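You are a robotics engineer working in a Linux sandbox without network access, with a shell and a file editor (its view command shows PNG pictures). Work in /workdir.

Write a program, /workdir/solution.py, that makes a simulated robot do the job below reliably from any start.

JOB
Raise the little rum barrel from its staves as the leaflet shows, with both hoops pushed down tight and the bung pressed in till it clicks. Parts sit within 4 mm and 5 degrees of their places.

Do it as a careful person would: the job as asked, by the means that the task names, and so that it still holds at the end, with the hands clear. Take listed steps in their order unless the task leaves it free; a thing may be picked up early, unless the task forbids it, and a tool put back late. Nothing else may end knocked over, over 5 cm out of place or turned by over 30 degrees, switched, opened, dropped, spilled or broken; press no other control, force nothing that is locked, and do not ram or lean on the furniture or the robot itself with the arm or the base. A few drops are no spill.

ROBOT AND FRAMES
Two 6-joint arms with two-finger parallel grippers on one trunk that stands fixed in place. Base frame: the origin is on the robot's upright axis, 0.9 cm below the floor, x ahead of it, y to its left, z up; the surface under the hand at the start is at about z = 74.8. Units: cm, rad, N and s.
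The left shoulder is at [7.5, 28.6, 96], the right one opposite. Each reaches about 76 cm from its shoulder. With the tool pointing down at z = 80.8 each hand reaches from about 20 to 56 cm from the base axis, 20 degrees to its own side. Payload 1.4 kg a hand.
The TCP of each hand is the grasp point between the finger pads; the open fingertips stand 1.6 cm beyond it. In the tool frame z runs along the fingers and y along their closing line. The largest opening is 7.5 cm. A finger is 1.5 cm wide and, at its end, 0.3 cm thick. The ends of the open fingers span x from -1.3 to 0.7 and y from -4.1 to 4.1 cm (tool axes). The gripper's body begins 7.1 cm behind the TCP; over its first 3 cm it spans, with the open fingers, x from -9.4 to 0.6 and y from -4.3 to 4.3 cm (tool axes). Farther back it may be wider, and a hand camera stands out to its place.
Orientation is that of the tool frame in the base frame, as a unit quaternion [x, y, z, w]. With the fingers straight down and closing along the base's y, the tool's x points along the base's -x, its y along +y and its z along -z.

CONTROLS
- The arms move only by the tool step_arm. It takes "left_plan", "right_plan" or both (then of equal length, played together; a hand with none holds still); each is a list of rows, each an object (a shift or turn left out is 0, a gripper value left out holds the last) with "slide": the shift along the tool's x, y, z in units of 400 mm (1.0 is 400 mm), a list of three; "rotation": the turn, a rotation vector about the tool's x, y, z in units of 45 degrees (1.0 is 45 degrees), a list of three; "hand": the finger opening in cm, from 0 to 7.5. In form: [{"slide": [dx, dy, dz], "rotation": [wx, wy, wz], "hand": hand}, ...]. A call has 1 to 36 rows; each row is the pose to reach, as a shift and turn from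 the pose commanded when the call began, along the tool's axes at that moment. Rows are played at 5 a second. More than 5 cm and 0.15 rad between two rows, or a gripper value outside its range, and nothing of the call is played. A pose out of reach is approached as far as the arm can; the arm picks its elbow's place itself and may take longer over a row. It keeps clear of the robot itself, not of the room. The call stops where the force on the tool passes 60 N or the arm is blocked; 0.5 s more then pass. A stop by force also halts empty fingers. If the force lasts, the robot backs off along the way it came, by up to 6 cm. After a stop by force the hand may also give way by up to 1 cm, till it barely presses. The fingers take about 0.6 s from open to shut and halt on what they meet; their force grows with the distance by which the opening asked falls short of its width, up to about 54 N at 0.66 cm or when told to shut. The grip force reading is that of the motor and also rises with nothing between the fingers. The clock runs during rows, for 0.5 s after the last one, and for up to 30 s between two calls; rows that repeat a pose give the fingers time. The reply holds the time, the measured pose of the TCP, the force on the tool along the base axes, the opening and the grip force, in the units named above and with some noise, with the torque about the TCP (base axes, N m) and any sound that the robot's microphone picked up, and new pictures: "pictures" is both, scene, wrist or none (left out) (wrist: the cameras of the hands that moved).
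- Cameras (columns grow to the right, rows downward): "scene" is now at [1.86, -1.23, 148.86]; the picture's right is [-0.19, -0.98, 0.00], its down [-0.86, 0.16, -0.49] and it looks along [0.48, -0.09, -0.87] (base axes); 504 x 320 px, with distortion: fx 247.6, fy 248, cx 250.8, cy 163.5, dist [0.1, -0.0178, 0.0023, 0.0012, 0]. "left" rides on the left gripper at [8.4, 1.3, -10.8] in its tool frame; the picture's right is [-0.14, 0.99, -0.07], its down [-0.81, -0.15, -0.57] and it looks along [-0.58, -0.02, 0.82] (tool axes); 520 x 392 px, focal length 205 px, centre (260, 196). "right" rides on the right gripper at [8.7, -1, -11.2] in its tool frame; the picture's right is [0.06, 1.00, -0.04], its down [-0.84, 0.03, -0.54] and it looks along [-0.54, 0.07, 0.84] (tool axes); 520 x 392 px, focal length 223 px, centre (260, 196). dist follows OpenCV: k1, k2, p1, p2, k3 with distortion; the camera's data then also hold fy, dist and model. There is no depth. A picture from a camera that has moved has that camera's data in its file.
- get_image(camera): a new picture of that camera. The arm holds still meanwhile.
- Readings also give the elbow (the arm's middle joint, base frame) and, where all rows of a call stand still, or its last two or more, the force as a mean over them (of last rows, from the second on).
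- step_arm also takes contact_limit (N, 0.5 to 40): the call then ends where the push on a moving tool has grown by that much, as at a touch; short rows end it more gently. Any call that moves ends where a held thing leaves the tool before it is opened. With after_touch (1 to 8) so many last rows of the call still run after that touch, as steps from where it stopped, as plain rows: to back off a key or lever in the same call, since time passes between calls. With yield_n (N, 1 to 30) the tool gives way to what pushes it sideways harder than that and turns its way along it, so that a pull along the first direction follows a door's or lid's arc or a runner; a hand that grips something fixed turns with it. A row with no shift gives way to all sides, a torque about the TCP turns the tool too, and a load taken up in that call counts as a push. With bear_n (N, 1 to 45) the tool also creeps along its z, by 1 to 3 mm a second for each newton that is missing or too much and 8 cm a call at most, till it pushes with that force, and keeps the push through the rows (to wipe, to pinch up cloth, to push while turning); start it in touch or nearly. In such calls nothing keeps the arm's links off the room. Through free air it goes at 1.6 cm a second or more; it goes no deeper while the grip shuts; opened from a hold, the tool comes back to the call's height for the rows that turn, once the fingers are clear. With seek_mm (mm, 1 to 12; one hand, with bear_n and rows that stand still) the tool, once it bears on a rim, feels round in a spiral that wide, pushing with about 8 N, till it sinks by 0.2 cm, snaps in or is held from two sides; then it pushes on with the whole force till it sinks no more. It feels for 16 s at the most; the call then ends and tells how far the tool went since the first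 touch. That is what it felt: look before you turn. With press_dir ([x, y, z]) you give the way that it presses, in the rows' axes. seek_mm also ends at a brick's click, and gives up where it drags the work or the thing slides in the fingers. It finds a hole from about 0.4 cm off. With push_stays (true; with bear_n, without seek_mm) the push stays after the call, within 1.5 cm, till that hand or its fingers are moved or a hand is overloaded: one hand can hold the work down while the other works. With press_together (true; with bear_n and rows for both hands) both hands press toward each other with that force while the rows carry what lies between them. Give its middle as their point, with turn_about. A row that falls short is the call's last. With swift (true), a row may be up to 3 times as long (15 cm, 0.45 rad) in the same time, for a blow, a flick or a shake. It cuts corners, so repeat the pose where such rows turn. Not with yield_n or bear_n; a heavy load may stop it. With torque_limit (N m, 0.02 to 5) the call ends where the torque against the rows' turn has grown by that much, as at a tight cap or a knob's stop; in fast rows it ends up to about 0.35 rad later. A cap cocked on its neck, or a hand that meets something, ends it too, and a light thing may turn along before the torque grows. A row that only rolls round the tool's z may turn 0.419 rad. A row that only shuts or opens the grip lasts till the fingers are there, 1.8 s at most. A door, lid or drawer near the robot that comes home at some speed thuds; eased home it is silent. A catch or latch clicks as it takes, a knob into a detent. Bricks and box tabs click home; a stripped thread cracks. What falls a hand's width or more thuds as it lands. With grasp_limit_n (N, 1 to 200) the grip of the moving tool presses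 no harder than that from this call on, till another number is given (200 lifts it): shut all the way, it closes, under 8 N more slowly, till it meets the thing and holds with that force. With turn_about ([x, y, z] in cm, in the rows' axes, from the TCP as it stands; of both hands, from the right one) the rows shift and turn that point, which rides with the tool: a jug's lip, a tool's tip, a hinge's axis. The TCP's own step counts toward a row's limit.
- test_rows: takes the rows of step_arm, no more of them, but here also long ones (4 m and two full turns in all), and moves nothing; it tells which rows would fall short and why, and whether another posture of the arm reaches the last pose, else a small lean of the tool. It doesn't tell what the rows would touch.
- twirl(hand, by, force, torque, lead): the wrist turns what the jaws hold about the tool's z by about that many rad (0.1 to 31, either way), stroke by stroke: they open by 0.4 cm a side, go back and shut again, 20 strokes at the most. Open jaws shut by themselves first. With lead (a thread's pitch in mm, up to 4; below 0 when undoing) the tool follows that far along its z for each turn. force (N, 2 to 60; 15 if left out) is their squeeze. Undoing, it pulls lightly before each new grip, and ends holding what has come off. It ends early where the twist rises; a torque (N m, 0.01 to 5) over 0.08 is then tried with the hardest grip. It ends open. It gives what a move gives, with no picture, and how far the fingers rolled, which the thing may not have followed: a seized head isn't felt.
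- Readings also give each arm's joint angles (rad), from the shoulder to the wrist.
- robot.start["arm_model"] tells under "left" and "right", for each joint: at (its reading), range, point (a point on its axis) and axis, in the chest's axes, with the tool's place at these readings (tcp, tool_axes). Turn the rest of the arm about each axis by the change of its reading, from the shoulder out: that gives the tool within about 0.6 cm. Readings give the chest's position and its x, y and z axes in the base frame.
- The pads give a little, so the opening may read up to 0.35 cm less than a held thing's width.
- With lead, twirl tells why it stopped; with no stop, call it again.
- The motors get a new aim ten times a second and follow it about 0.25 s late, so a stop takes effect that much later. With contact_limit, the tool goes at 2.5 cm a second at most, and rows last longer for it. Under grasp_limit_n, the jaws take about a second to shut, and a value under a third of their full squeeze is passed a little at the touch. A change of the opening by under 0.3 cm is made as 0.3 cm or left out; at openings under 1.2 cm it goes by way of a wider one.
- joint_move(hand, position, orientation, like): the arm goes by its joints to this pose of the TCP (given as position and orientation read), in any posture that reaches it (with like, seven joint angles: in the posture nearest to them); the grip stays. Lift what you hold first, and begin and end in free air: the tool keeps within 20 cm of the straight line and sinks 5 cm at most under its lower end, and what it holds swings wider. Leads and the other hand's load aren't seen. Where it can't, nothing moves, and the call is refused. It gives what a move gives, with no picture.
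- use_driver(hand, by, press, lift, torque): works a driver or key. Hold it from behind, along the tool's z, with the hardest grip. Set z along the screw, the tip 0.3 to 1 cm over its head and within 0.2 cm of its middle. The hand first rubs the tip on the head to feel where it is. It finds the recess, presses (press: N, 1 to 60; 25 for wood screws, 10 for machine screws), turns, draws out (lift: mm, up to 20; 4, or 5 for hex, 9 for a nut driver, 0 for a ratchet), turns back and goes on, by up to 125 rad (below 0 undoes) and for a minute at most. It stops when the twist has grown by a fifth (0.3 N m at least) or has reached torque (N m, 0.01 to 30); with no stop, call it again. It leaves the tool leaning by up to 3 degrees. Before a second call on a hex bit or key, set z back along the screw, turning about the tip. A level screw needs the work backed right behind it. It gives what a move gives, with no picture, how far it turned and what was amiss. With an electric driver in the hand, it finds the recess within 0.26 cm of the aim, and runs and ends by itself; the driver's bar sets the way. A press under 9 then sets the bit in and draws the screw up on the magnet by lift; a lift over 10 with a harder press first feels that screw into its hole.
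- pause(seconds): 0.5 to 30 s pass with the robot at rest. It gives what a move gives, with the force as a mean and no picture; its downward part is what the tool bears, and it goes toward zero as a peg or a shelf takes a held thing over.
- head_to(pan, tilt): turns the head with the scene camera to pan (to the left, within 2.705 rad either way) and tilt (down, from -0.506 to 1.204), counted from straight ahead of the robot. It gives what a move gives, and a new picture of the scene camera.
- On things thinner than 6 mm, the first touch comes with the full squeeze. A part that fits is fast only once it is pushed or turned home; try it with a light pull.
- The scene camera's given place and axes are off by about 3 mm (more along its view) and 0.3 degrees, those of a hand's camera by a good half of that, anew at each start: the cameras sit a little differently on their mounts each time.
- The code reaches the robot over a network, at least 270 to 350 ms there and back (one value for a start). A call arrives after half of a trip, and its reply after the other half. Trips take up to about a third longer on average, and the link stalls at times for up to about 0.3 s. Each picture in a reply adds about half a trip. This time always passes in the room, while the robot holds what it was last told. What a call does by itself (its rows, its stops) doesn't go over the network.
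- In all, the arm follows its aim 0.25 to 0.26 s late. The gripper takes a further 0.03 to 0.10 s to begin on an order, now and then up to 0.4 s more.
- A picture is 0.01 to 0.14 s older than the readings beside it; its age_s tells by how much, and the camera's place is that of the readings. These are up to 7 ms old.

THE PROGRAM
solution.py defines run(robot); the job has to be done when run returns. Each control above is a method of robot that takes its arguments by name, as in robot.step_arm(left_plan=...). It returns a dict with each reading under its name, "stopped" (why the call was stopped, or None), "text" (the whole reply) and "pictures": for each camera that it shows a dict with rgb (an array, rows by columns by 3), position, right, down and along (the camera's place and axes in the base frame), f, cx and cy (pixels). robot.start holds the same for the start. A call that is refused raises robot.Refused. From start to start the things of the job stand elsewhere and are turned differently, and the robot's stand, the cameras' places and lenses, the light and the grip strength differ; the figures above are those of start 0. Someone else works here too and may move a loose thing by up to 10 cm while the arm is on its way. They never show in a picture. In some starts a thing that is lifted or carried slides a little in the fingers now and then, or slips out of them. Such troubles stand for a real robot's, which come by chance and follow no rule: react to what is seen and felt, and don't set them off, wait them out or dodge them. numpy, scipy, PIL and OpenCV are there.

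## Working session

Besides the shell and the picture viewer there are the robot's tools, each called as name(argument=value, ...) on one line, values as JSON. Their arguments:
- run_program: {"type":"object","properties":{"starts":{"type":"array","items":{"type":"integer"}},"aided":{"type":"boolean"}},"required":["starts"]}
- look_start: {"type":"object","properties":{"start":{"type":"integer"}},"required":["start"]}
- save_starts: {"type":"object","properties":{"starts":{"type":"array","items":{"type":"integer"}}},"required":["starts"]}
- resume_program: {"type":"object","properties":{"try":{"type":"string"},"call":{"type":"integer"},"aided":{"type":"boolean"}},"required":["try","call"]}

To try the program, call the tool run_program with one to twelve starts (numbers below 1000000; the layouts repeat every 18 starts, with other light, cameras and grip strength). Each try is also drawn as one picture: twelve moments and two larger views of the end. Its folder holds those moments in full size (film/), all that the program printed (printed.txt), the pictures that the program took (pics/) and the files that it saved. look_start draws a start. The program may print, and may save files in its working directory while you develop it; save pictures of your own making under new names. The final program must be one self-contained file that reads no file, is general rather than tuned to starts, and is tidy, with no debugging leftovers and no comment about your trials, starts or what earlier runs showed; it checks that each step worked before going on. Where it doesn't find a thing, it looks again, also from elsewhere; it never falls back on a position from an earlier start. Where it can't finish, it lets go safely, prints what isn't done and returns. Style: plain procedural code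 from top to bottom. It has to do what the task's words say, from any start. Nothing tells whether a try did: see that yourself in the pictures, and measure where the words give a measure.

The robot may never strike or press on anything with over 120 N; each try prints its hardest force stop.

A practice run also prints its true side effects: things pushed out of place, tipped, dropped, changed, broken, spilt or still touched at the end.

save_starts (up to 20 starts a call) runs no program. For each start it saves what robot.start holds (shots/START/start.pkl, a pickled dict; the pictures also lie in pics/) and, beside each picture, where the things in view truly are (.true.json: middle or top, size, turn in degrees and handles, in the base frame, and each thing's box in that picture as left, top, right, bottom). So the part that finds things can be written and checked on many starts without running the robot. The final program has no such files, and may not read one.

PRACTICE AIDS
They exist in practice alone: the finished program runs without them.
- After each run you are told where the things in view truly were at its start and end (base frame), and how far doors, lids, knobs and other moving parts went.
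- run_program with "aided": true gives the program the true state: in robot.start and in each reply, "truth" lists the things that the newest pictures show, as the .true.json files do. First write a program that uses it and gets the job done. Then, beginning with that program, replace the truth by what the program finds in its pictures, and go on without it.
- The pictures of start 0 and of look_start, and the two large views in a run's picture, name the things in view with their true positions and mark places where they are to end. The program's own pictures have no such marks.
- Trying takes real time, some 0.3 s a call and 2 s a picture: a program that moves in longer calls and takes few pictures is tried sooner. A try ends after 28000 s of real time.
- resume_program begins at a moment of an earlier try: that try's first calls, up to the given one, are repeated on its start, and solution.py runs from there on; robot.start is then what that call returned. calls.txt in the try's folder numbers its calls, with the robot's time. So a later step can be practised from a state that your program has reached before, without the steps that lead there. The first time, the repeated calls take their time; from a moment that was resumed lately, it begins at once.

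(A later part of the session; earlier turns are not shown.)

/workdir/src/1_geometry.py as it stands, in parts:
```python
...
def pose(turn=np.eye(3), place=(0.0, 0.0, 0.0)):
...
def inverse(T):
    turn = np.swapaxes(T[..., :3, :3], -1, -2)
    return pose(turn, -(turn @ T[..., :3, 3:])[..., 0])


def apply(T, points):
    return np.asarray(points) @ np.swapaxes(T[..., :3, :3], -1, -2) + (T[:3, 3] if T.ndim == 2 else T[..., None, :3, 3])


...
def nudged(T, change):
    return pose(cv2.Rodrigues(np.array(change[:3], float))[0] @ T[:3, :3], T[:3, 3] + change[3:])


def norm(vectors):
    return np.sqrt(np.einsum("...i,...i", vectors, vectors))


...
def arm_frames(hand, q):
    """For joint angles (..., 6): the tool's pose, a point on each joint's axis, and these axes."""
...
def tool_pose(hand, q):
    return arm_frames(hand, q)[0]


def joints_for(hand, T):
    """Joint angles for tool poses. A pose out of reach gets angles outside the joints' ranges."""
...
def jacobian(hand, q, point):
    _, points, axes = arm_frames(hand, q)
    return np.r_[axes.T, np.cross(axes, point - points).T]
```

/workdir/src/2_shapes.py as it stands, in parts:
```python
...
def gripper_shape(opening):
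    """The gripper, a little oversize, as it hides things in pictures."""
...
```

View /workdir/pics/m.png

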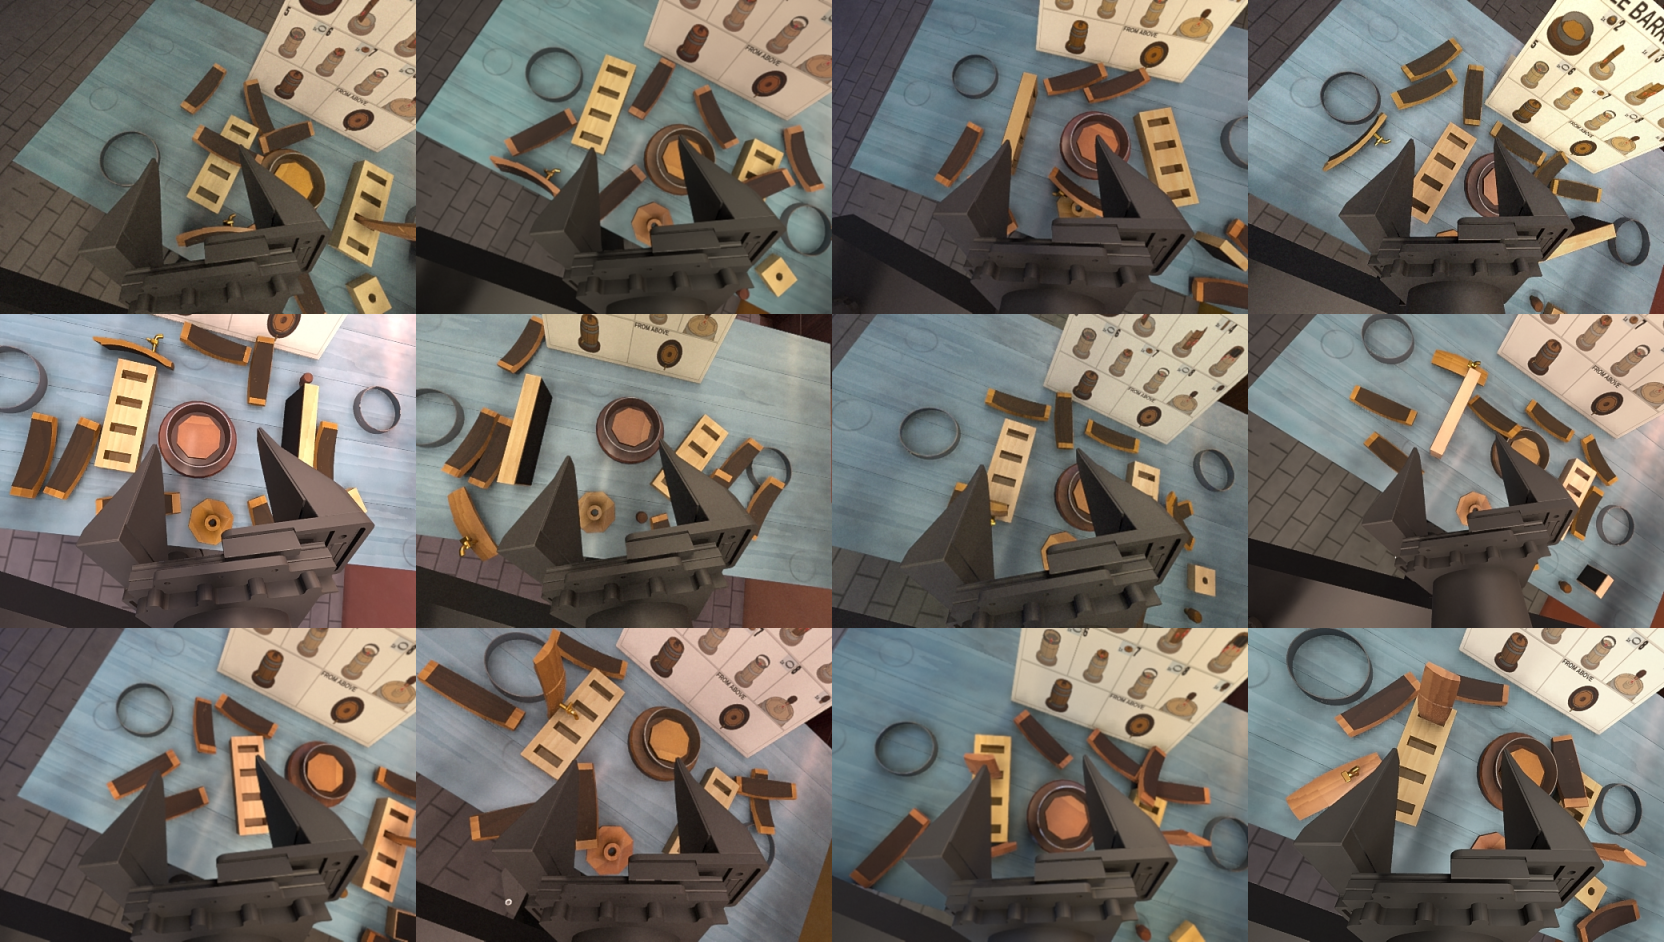

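```bash
cd /workdir
cat > src/3_calibration.py <<'E'


# ---------------------------------------------------------------- where the arms truly are

LAG = np.array([3.5, 12, 9, 8, 8, 7]) / 1000      # how far friction keeps each joint short of its command
PLAY = np.array([2.0, 3, 3, 3, 3, 4]) / 1000      # spread of each joint about the arm's error model
# Spread of the error model's terms: per joint an offset, a gain, sag, backlash under gravity and backlash by the
# way it last moved; then the turn and shift of the camera on its bracket.
ERROR_SPREAD = np.r_[0.02, 0.02, 0.02, 0.05, 0.05, 0.05, [0.005] * 6, [0.008] * 6, [0.003] * 6,
                     0.003, [0.0005] * 5, [0.004] * 3, [0.15] * 3]


def read_pose(reply, hand):
    return pose(Rotation.from_quat(reply[hand + "_orientation"]).as_matrix(), reply[hand + "_position"])


def read_camera(picture):
    left, _, right = np.linalg.svd(np.c_[picture["right"], picture["down"], picture["along"]])
    return pose(left @ right, picture["position"])


def new_world(robot):
    w = {"robot": robot, "things": [], "table": None, "size": 1.0, "arms": {}, "dice": np.random.default_rng(0)}
    for hand in HANDS:
        T = read_pose(robot.start, hand)
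        w["arms"][hand] = {"command": T, "adrift": True, "read": joints_for(hand, T), "way": np.zeros(6),
                           "mount": inverse(T) @ read_camera(robot.start["pictures"][hand]),
                           "errors": np.zeros(len(ERROR_SPREAD)), "doubt": np.diag(ERROR_SPREAD ** 2),
                           "fix": (np.zeros(6), np.zeros(6)), "held": None}
    note_readings(w, robot.start)
    return w


def note_readings(w, reply):
    w["reply"] = reply
    for hand, arm in w["arms"].items():
        q = joints_for(hand, read_pose(reply, hand))
        if hand in (reply.get("pictures") or {}):
            q = joints_for(hand, read_camera(reply["pictures"][hand]) @ inverse(arm["mount"]))
        arm["way"] = np.clip(arm["way"] + (q - arm["read"]) / 0.003, -1, 1)
        arm["read"], arm["opening"] = q, max(reply[hand + "_opening"], 0.0)


def error_terms(hand, q, way):
    """The matrix that gives the joints' errors in this posture from the terms of the error model."""
    T, points, axes = arm_frames(hand, q)
    weights = [(1, 15.0, (points[1] + points[2]) / 2), (2, 10.0, (points[2] + points[3]) / 2),
               (3, 4.5, (points[3] + points[4]) / 2 - 2 * SIDE[hand] * axes[4]),
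               (4, 4.0, points[4] + 2 * T[:3, 2]), (5, 6.0, apply(T, [-3.5, 0, -9]))]
    torque = sum((np.arange(6) <= link) * dot(np.cross(centre - points, -weight * EZ), axes)
                 for link, weight, centre in weights) / 100
    return np.hstack([np.eye(6), np.diag(q - [0.4, 0.4, 1.4, 1.0, 1.57, 0]), np.diag(torque / [1, 6, 4, 1.5, 1.5, 1]),
                      np.diag(np.tanh(torque / 0.05)), np.diag(way), np.zeros((6, 6))])


def joint_errors(w, hand, q, way=None):
    """What has to be added to the joint readings q: the error model, and near the last look what that showed."""
    arm = w["arms"][hand]
    where, extra = arm["fix"]
    terms = error_terms(hand, q, arm["way"] if way is None else way)
    return terms @ arm["errors"] + extra * np.exp(-dot(q - where, q - where) / 0.6 ** 2)


def joints(w, hand):
    return w["arms"][hand]["read"] + joint_errors(w, hand, w["arms"][hand]["read"])


def tool(w, hand):
    return tool_pose(hand, joints(w, hand))


def mount(w, hand):
    return nudged(w["arms"][hand]["mount"], w["arms"][hand]["errors"][-6:])


def camera_slopes(w, view):
    """How a view's camera pose changes with the arm's error terms, and with its joints."""
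    hand = view["hand"]
    T = view["T"] @ inverse(mount(w, hand))
    by_joints = jacobian(hand, joints_for(hand, T), view["T"][:3, 3])
    by_errors = by_joints @ view["terms"]
    by_errors[:, -6:] = np.kron(np.eye(2), T[:3, :3])
    return by_errors, by_joints


def matched_rays(views):
    """Spots that two views have in common: the two views' numbers and the ray in each."""
    sift = cv2.SIFT_create(1500, contrastThreshold=0.01, enable_precise_upscale=True)
    spots = []
    for view in views:
        keys, marks = sift.detectAndCompute(cv2.cvtColor(view["rgb"], cv2.COLOR_RGB2GRAY),
                                            cv2.erode(view["open"], np.ones((9, 9))))
        spots.append((rays(view, np.array([key.pt for key in keys])), np.sqrt(marks / marks.sum(1, keepdims=True))))
    found = []
    for i, (rays_i, marks_i) in enumerate(spots):
        for j, (rays_j, marks_j) in enumerate(spots[:i]):
            unlike = 2 - 2 * marks_i @ marks_j.T
            best = unlike.argmin(1)
            two = np.partition(unlike, 1, 1)
            sure = np.flatnonzero((two[:, 0] < 0.65 * two[:, 1]) & (unlike.argmin(0)[best] == np.arange(len(best))))
            if len(sure) < 10:
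                continue
            a, b = rays_i[sure], rays_j[best[sure]]
            essential, agree = cv2.findEssentialMat(a[:, :2], b[:, :2], np.eye(3), cv2.USAC_MAGSAC, 0.99, 0.005)
            if essential is not None and agree.sum() >= 10:
                found += [(i, j, a[k], b[k]) for k in np.flatnonzero(agree)]
    return [np.array(column) for column in zip(*found)]


def ray_misfit(first, second, ray_a, ray_b):
    """For pairs of rays from cameras with these poses: by how many pixels they miss each other, and where."""
    a, b = (first[:, :3, :3] @ ray_a[..., None])[..., 0], (second[:, :3, :3] @ ray_b[..., None])[..., 0]
    base = second[:, :3, 3] - first[:, :3, 3]
    plane_a, plane_b, both = np.cross(base, a), np.cross(base, b), np.cross(a, b)
    miss = 210 * dot(a, plane_b) / np.sqrt(dot(plane_a, plane_a) + dot(plane_b, plane_b) + 2)
    return miss, first[:, :3, 3] + a * (dot(plane_b, both) / (dot(both, both) + 1e-9))[:, None]


def calibrate(w, views):
    """Finds both arms' errors, the views' true poses and the table's height from what the views have in common."""
    first, second, ray_a, ray_b = matched_rays(views)
    count, terms = len(views), len(ERROR_SPREAD)
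    spread = np.r_[ERROR_SPREAD, ERROR_SPREAD, np.tile(PLAY, count), 100.0]
    state, rows = np.zeros(len(spread)), np.arange(len(first))
    for blur in (12, 12, 8, 5, 3, 2, 1.5, 1, 1, 0.7, 0.7, 0.5, 0.5, 0.5, 0.5, 0.5):
        chain = np.zeros((6 * count + 1, len(state)))
        chain[-1, -1] = 1
        for k, view in enumerate(views):
            hand, own = view["hand"], slice(2 * terms + 6 * k, 2 * terms + 6 * k + 6)
            shared = slice(HANDS.index(hand) * terms, (HANDS.index(hand) + 1) * terms)
            w["arms"][hand]["errors"] = state[shared].copy()
            view["T"] = tool_pose(hand, view["read"] + view["terms"] @ state[shared] + state[own]) @ mount(w, hand)
            chain[6 * k:6 * k + 6, shared], chain[6 * k:6 * k + 6, own] = camera_slopes(w, view)
        cameras = np.array([view["T"] for view in views])
        miss, spot = ray_misfit(cameras[first], cameras[second], ray_a, ray_b)
        slope = np.zeros((2, len(rows), 6 * count + 1))
        slope[1, :, -1] = -1
        for axis, step in enumerate(1e-5 * np.eye(6)):
            moved = np.array([nudged(camera, step) for camera in cameras])
            for which, pair in ((first, (moved[first], cameras[second])), (second, (cameras[first], moved[second]))):
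                new_miss, new_spot = ray_misfit(*pair, ray_a, ray_b)
                slope[:, rows, 6 * which + axis] = 1e5 * np.array([new_miss - miss, new_spot[:, 2] - spot[:, 2]])
        weight = (blur / (blur ** 2 + miss ** 2)) ** 2
        wide = norm(cameras[first, :3, 3] - cameras[second, :3, 3]) > 10
        flat = wide & (abs(miss) < blur) & (abs(spot - [48, 0, 75]) < [28, 60, 4]).all(1)
        for k, view in enumerate(views):
            flat[first == k] &= sample(view["blue"], pixels(view, ray_a[first == k])) > 0.8
        table = np.median(spot[flat, 2]) if flat.any() else np.nan
        rise = np.where(flat, spot[:, 2] - table, 0)
        level = flat * (blur <= 1) * (0.25 / (0.25 ** 2 + rise ** 2)) ** 2
        slope, weight = slope.reshape(2 * len(rows), -1), np.r_[weight, level]
        doubt = np.linalg.inv(chain.T @ (slope.T * weight @ slope) @ chain + np.diag(spread ** -2))
        state -= doubt @ (chain.T @ (slope.T @ (weight * np.r_[miss, rise])) + state / spread ** 2)
    for k, hand in enumerate(HANDS):
        w["arms"][hand]["doubt"] = 2 * doubt[k * terms:(k + 1) * terms, k * terms:(k + 1) * terms]
    w["table"] = table
    w["dbg"] = (len(rows), np.median(abs(miss)), flat.sum(), np.median(abs(rise[flat])), np.bincount(np.r_[first, second][np.tile(abs(miss) < .7, 2)]).min(), np.sqrt(np.mean((state / spread)[2*terms:-1] ** 2)))  # DEV
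    return flat.sum() >= 10
E
cat > src/4_vision.py <<'E'


# ---------------------------------------------------------------- pictures

def rays(view, spots):
    return np.concatenate([(spots - view["centre"]) / view["f"], np.ones(spots.shape[:-1] + (1,))], -1)


def pixels(view, points):
    """Where points, given in the camera's frame, lie in the picture."""
    return points[..., :2] / np.maximum(points[..., 2:], 0.01) * view["f"] + view["centre"]


def sample(image, spots):
    """The image's values at these spots; zero outside it."""
    flat = np.clip(spots.reshape(-1, 2), -9, 9999).astype(np.float32)
    sheet = np.pad(flat, ((0, 256 - len(flat) % 256), (0, 0))).reshape(-1, 256, 2)
    values = cv2.remap(image, sheet, None, cv2.INTER_LINEAR).reshape((-1,) + image.shape[2:])
    return values[:len(flat)].reshape(spots.shape[:-1] + image.shape[2:])


def tones(rgb):
    """Lightness, redness and yellowness, as logarithms."""
    red, green, blue = np.moveaxis(np.log(rgb + np.float32(10)), -1, 0)
    return np.stack([(red + green + blue) / 3, red - green, green - blue], -1)


def new_view(w, hand, picture):
    arm = w["arms"][hand]
    view = {"hand": hand, "rgb": np.ascontiguousarray(picture["rgb"], np.uint8), "f": picture["f"],
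            "centre": np.array([picture["cx"], picture["cy"]]) - 0.5, "T": tool(w, hand) @ mount(w, hand),
            "read": arm["read"], "terms": error_terms(hand, arm["read"], arm["way"])}
    view["open"] = np.ones(view["rgb"].shape[:2], np.uint8)
    for quad in apply(inverse(mount(w, hand)), gripper_shape(arm["opening"])["quads"]):
        outline = np.concatenate([quad + share * (np.roll(quad, 1, 0) - quad) for share in np.arange(0, 1, 0.1)])
        outline = outline[outline[:, 2] > 0.5]
        if len(outline):
            cv2.fillConvexPoly(view["open"], cv2.convexHull(pixels(view, outline).astype(np.int32)), 0)
    view["smooth"] = cv2.GaussianBlur(view["rgb"].astype(np.float32), (0, 0), 0.6)
    tone = tones(view["smooth"])
    view["grey"] = np.median(tone[view["open"] == 0], 0)
    view["blue"] = cv2.blur((((tone - view["grey"]) @ [0, 1, 1]) < -0.15).astype(np.float32), (7, 7))
    return view
E
cat > dev/ld.py <<'E'
import glob,pickle,sys,time,types
for _f in sorted(glob.glob('/workdir/src/*.py')): exec(compile(open(_f).read(),_f,'exec'))
np.set_printoptions(precision=2,suppress=True,linewidth=170)
def load(D):
    st,log=pickle.load(open(f'/workdir/runs/{D}/log.pkl','rb'))
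    w=new_world(types.SimpleNamespace(start=st)); views=[]; th={}
    for l in log:
        note_readings(w,l['r'])
        if l['r'].get('pictures'):
            views.append(new_view(w,l['h'],l['r']['pictures'][l['h']]))
            for t in l['r']['truth']: th[t['name'],tuple(t['centre'])]=t
    return w,views,list(th.values())
SS=[0,1,2,5,8,9,11,12,13,14,16,17]
E
cat > dev/t1.py <<'E'
exec(open('/workdir/dev/ld.py').read())
for s in SS:
    w,V,th=load(f'010_start{s}'); t=time.time(); calibrate(w,V)
    tz=[t['foot_top_z'][0] for t in th if t['name']=='barrel foot'][0]
    print(s,'%.1fs'%(time.time()-t),np.array(w['dbg']),'%.2f'%(w['table']-tz),[V[0]['f'],V[-1]['f']],V[0]['grey'],V[-1]['grey'])
print([t for t in th if t['name']=='leaflet'])
E
python3 dev/t1.py
```

```text
0 4.4s [642.     0.23  49.     0.16   0.     0.18] -0.85 [205.1, 222.7] [3.89 0.11 0.15] [3.78 0.29 0.21]
1 4.8s [554.     0.25  94.     0.17   0.     0.27] 0.14 [202.0, 220.4] [3.86 0.1  0.13] [3.57 0.25 0.14]
2 5.7s [680.     0.26  69.     0.18   6.     0.22] 0.17 [207.1, 223.3] [3.99 0.1  0.  ] [3.98 0.19 0.03]
5 5.3s [666.     0.25  63.     0.31   0.     0.23] -0.14 [200.6, 201.1] [4.11 0.11 0.08] [4.07 0.23 0.13]
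8 5.5s [520.     0.31 108.     0.11   0.     0.2 ] -0.42 [240.6, 213.9] [4.12 0.15 0.01] [4.04 0.21 0.  ]
9 4.3s [340.     0.29  80.     0.18   0.     0.17] -0.15 [214.7, 217.0] [3.89 0.12 0.13] [3.88 0.33 0.16]
11 5.0s [683.     0.22  84.     0.11   8.     0.24] -0.19 [220.3, 219.9] [3.96 0.07 0.04] [4.15 0.21 0.07]
12 5.2s [505.     0.2   89.     0.08   7.     0.24] -0.58 [204.0, 213.1] [4.03 0.14 0.09] [3.59 0.2  0.21]
13 5.6s [1099.      0.24  115.      0.18   30.      0.32] 0.15 [232.6, 198.6] [3.89 0.11 0.06] [3.96 0.23 0.06]
14 4.8s [536.     0.27  36.     0.15   0.     0.22] -0.30 [246.2, 224.1] [3.88 0.19 0.11] [3.62 0.27 0.25]
16 5.2s [894.     0.2  106.     0.11   7.     0.23] -0.64 [237.7, 247.2] [ 3.95  0.06 -0.02] [ 3.94  0.22 -0.02]
17 4.8s [581.     0.24 145.     0.11   4.     0.25] 0.16 [248.1, 200.9] [3.89 0.1  0.09] [3.85 0.17 0.15]
[{'name': 'leaflet', 'centre': [80.5, -2.9, 86.3], 'size': [39.9, 18.3, 25.2], 'yaw': -88.0, 'tilt': 0, 'foot_top_z': [73.7, 98.9]}]
```

```bash
cd /workdir && ls -la . src dev runs | head -100 && wc -l src/*.py dev/*.py
```

```text
.:
total 44
drwxr-xr-x  8 agent agent 4096 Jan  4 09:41 .
drwxr-xr-x 22 root  root  4096 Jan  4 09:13 ..
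drwxr-xr-x  3 agent agent 4096 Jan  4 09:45 dev
drwxr-xr-x  2 agent agent 4096 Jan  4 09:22 pics
drwxr-xr-x 23 agent agent 4096 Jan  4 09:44 runs
drwxr-xr-x 20 agent agent 4096 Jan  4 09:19 shots
-rw-r--r--  1 agent agent  686 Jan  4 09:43 solution.py
drwxr-xr-x  2 agent agent 4096 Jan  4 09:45 src
drwxr-xr-x  3 agent agent 4096 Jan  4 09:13 start0
-rw-r--r--  1 agent agent  645 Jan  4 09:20 tab.py

dev:
total 56
drwxr-xr-x 3 agent agent 4096 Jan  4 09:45 .
drwxr-xr-x 8 agent agent 4096 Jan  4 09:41 ..
drwxr-xr-x 2 agent agent 4096 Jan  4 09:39 __pycache__
-rw-r--r-- 1 agent agent  888 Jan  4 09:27 a1.py
-rw-r--r-- 1 agent agent 1993 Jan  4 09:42 choose.py
-rw-r--r-- 1 agent agent 2737 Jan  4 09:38 exp.py
-rw-r--r-- 1 agent agent 2531 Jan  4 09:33 fitm.py
-rw-r--r-- 1 agent agent 1386 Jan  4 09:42 grip.py
-rw-r--r-- 1 agent agent 2130 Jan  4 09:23 kin.py
-rw-r--r-- 1 agent agent  631 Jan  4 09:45 ld.py
-rw-r--r-- 1 agent agent  692 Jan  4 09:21 mont.py
-rw-r--r-- 1 agent agent 1473 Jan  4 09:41 reach.py
-rw-r--r-- 1 agent agent 3572 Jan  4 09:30 sfm.py
-rw-r--r-- 1 agent agent  364 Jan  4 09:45 t1.py

runs:
total 92
drwxr-xr-x 23 agent agent 4096 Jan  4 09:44 .
drwxr-xr-x  8 agent agent 4096 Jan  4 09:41 ..
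drwxr-xr-x  3 agent agent 4096 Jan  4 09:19 002_start1
drwxr-xr-x  4 agent agent 4096 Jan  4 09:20 003_start0
drwxr-xr-x  4 agent agent 4096 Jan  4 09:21 004_start0
drwxr-xr-x  4 agent agent 4096 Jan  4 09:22 005_start0
drwxr-xr-x  4 agent agent 4096 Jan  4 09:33 006_start15
drwxr-xr-x  4 agent agent 4096 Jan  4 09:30 006_start7
drwxr-xr-x  4 agent agent 4096 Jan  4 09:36 007_start7
drwxr-xr-x  4 agent agent 4096 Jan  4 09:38 008_start7
drwxr-xr-x  4 agent agent 4096 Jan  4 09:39 009_start7
drwxr-xr-x  4 agent agent 4096 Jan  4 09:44 010_start0
drwxr-xr-x  4 agent agent 4096 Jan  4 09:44 010_start1
drwxr-xr-x  4 agent agent 4096 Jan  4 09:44 010_start11
drwxr-xr-x  4 agent agent 4096 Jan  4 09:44 010_start12
drwxr-xr-x  4 agent agent 4096 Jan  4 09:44 010_start13
drwxr-xr-x  4 agent agent 4096 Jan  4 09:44 010_start14
drwxr-xr-x  4 agent agent 4096 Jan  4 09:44 010_start16
drwxr-xr-x  4 agent agent 4096 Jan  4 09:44 010_start17
drwxr-xr-x  4 agent agent 4096 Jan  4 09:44 010_start2
drwxr-xr-x  4 agent agent 4096 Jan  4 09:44 010_start5
drwxr-xr-x  4 agent agent 4096 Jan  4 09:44 010_start8
drwxr-xr-x  4 agent agent 4096 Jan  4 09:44 010_start9

src:
total 40
drwxr-xr-x 2 agent agent 4096 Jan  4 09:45 .
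drwxr-xr-x 8 agent agent 4096 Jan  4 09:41 ..
-rw-r--r-- 1 agent agent 5030 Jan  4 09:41 1_geometry.py
-rw-r--r-- 1 agent agent 4440 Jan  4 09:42 2_shapes.py
-rw-r--r-- 1 agent agent 8682 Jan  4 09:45 3_calibration.py
-rw-r--r-- 1 agent agent 2121 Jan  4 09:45 4_vision.py
  141 src/1_geometry.py
   90 src/2_shapes.py
  158 src/3_calibration.py
   43 src/4_vision.py
   14 dev/a1.py
   31 dev/choose.py
   52 dev/exp.py
   34 dev/fitm.py
   20 dev/grip.py
   40 dev/kin.py
   13 dev/ld.py
   14 dev/mont.py
   27 dev/reach.py
   56 dev/sfm.py
    6 dev/t1.py
  739 total
```

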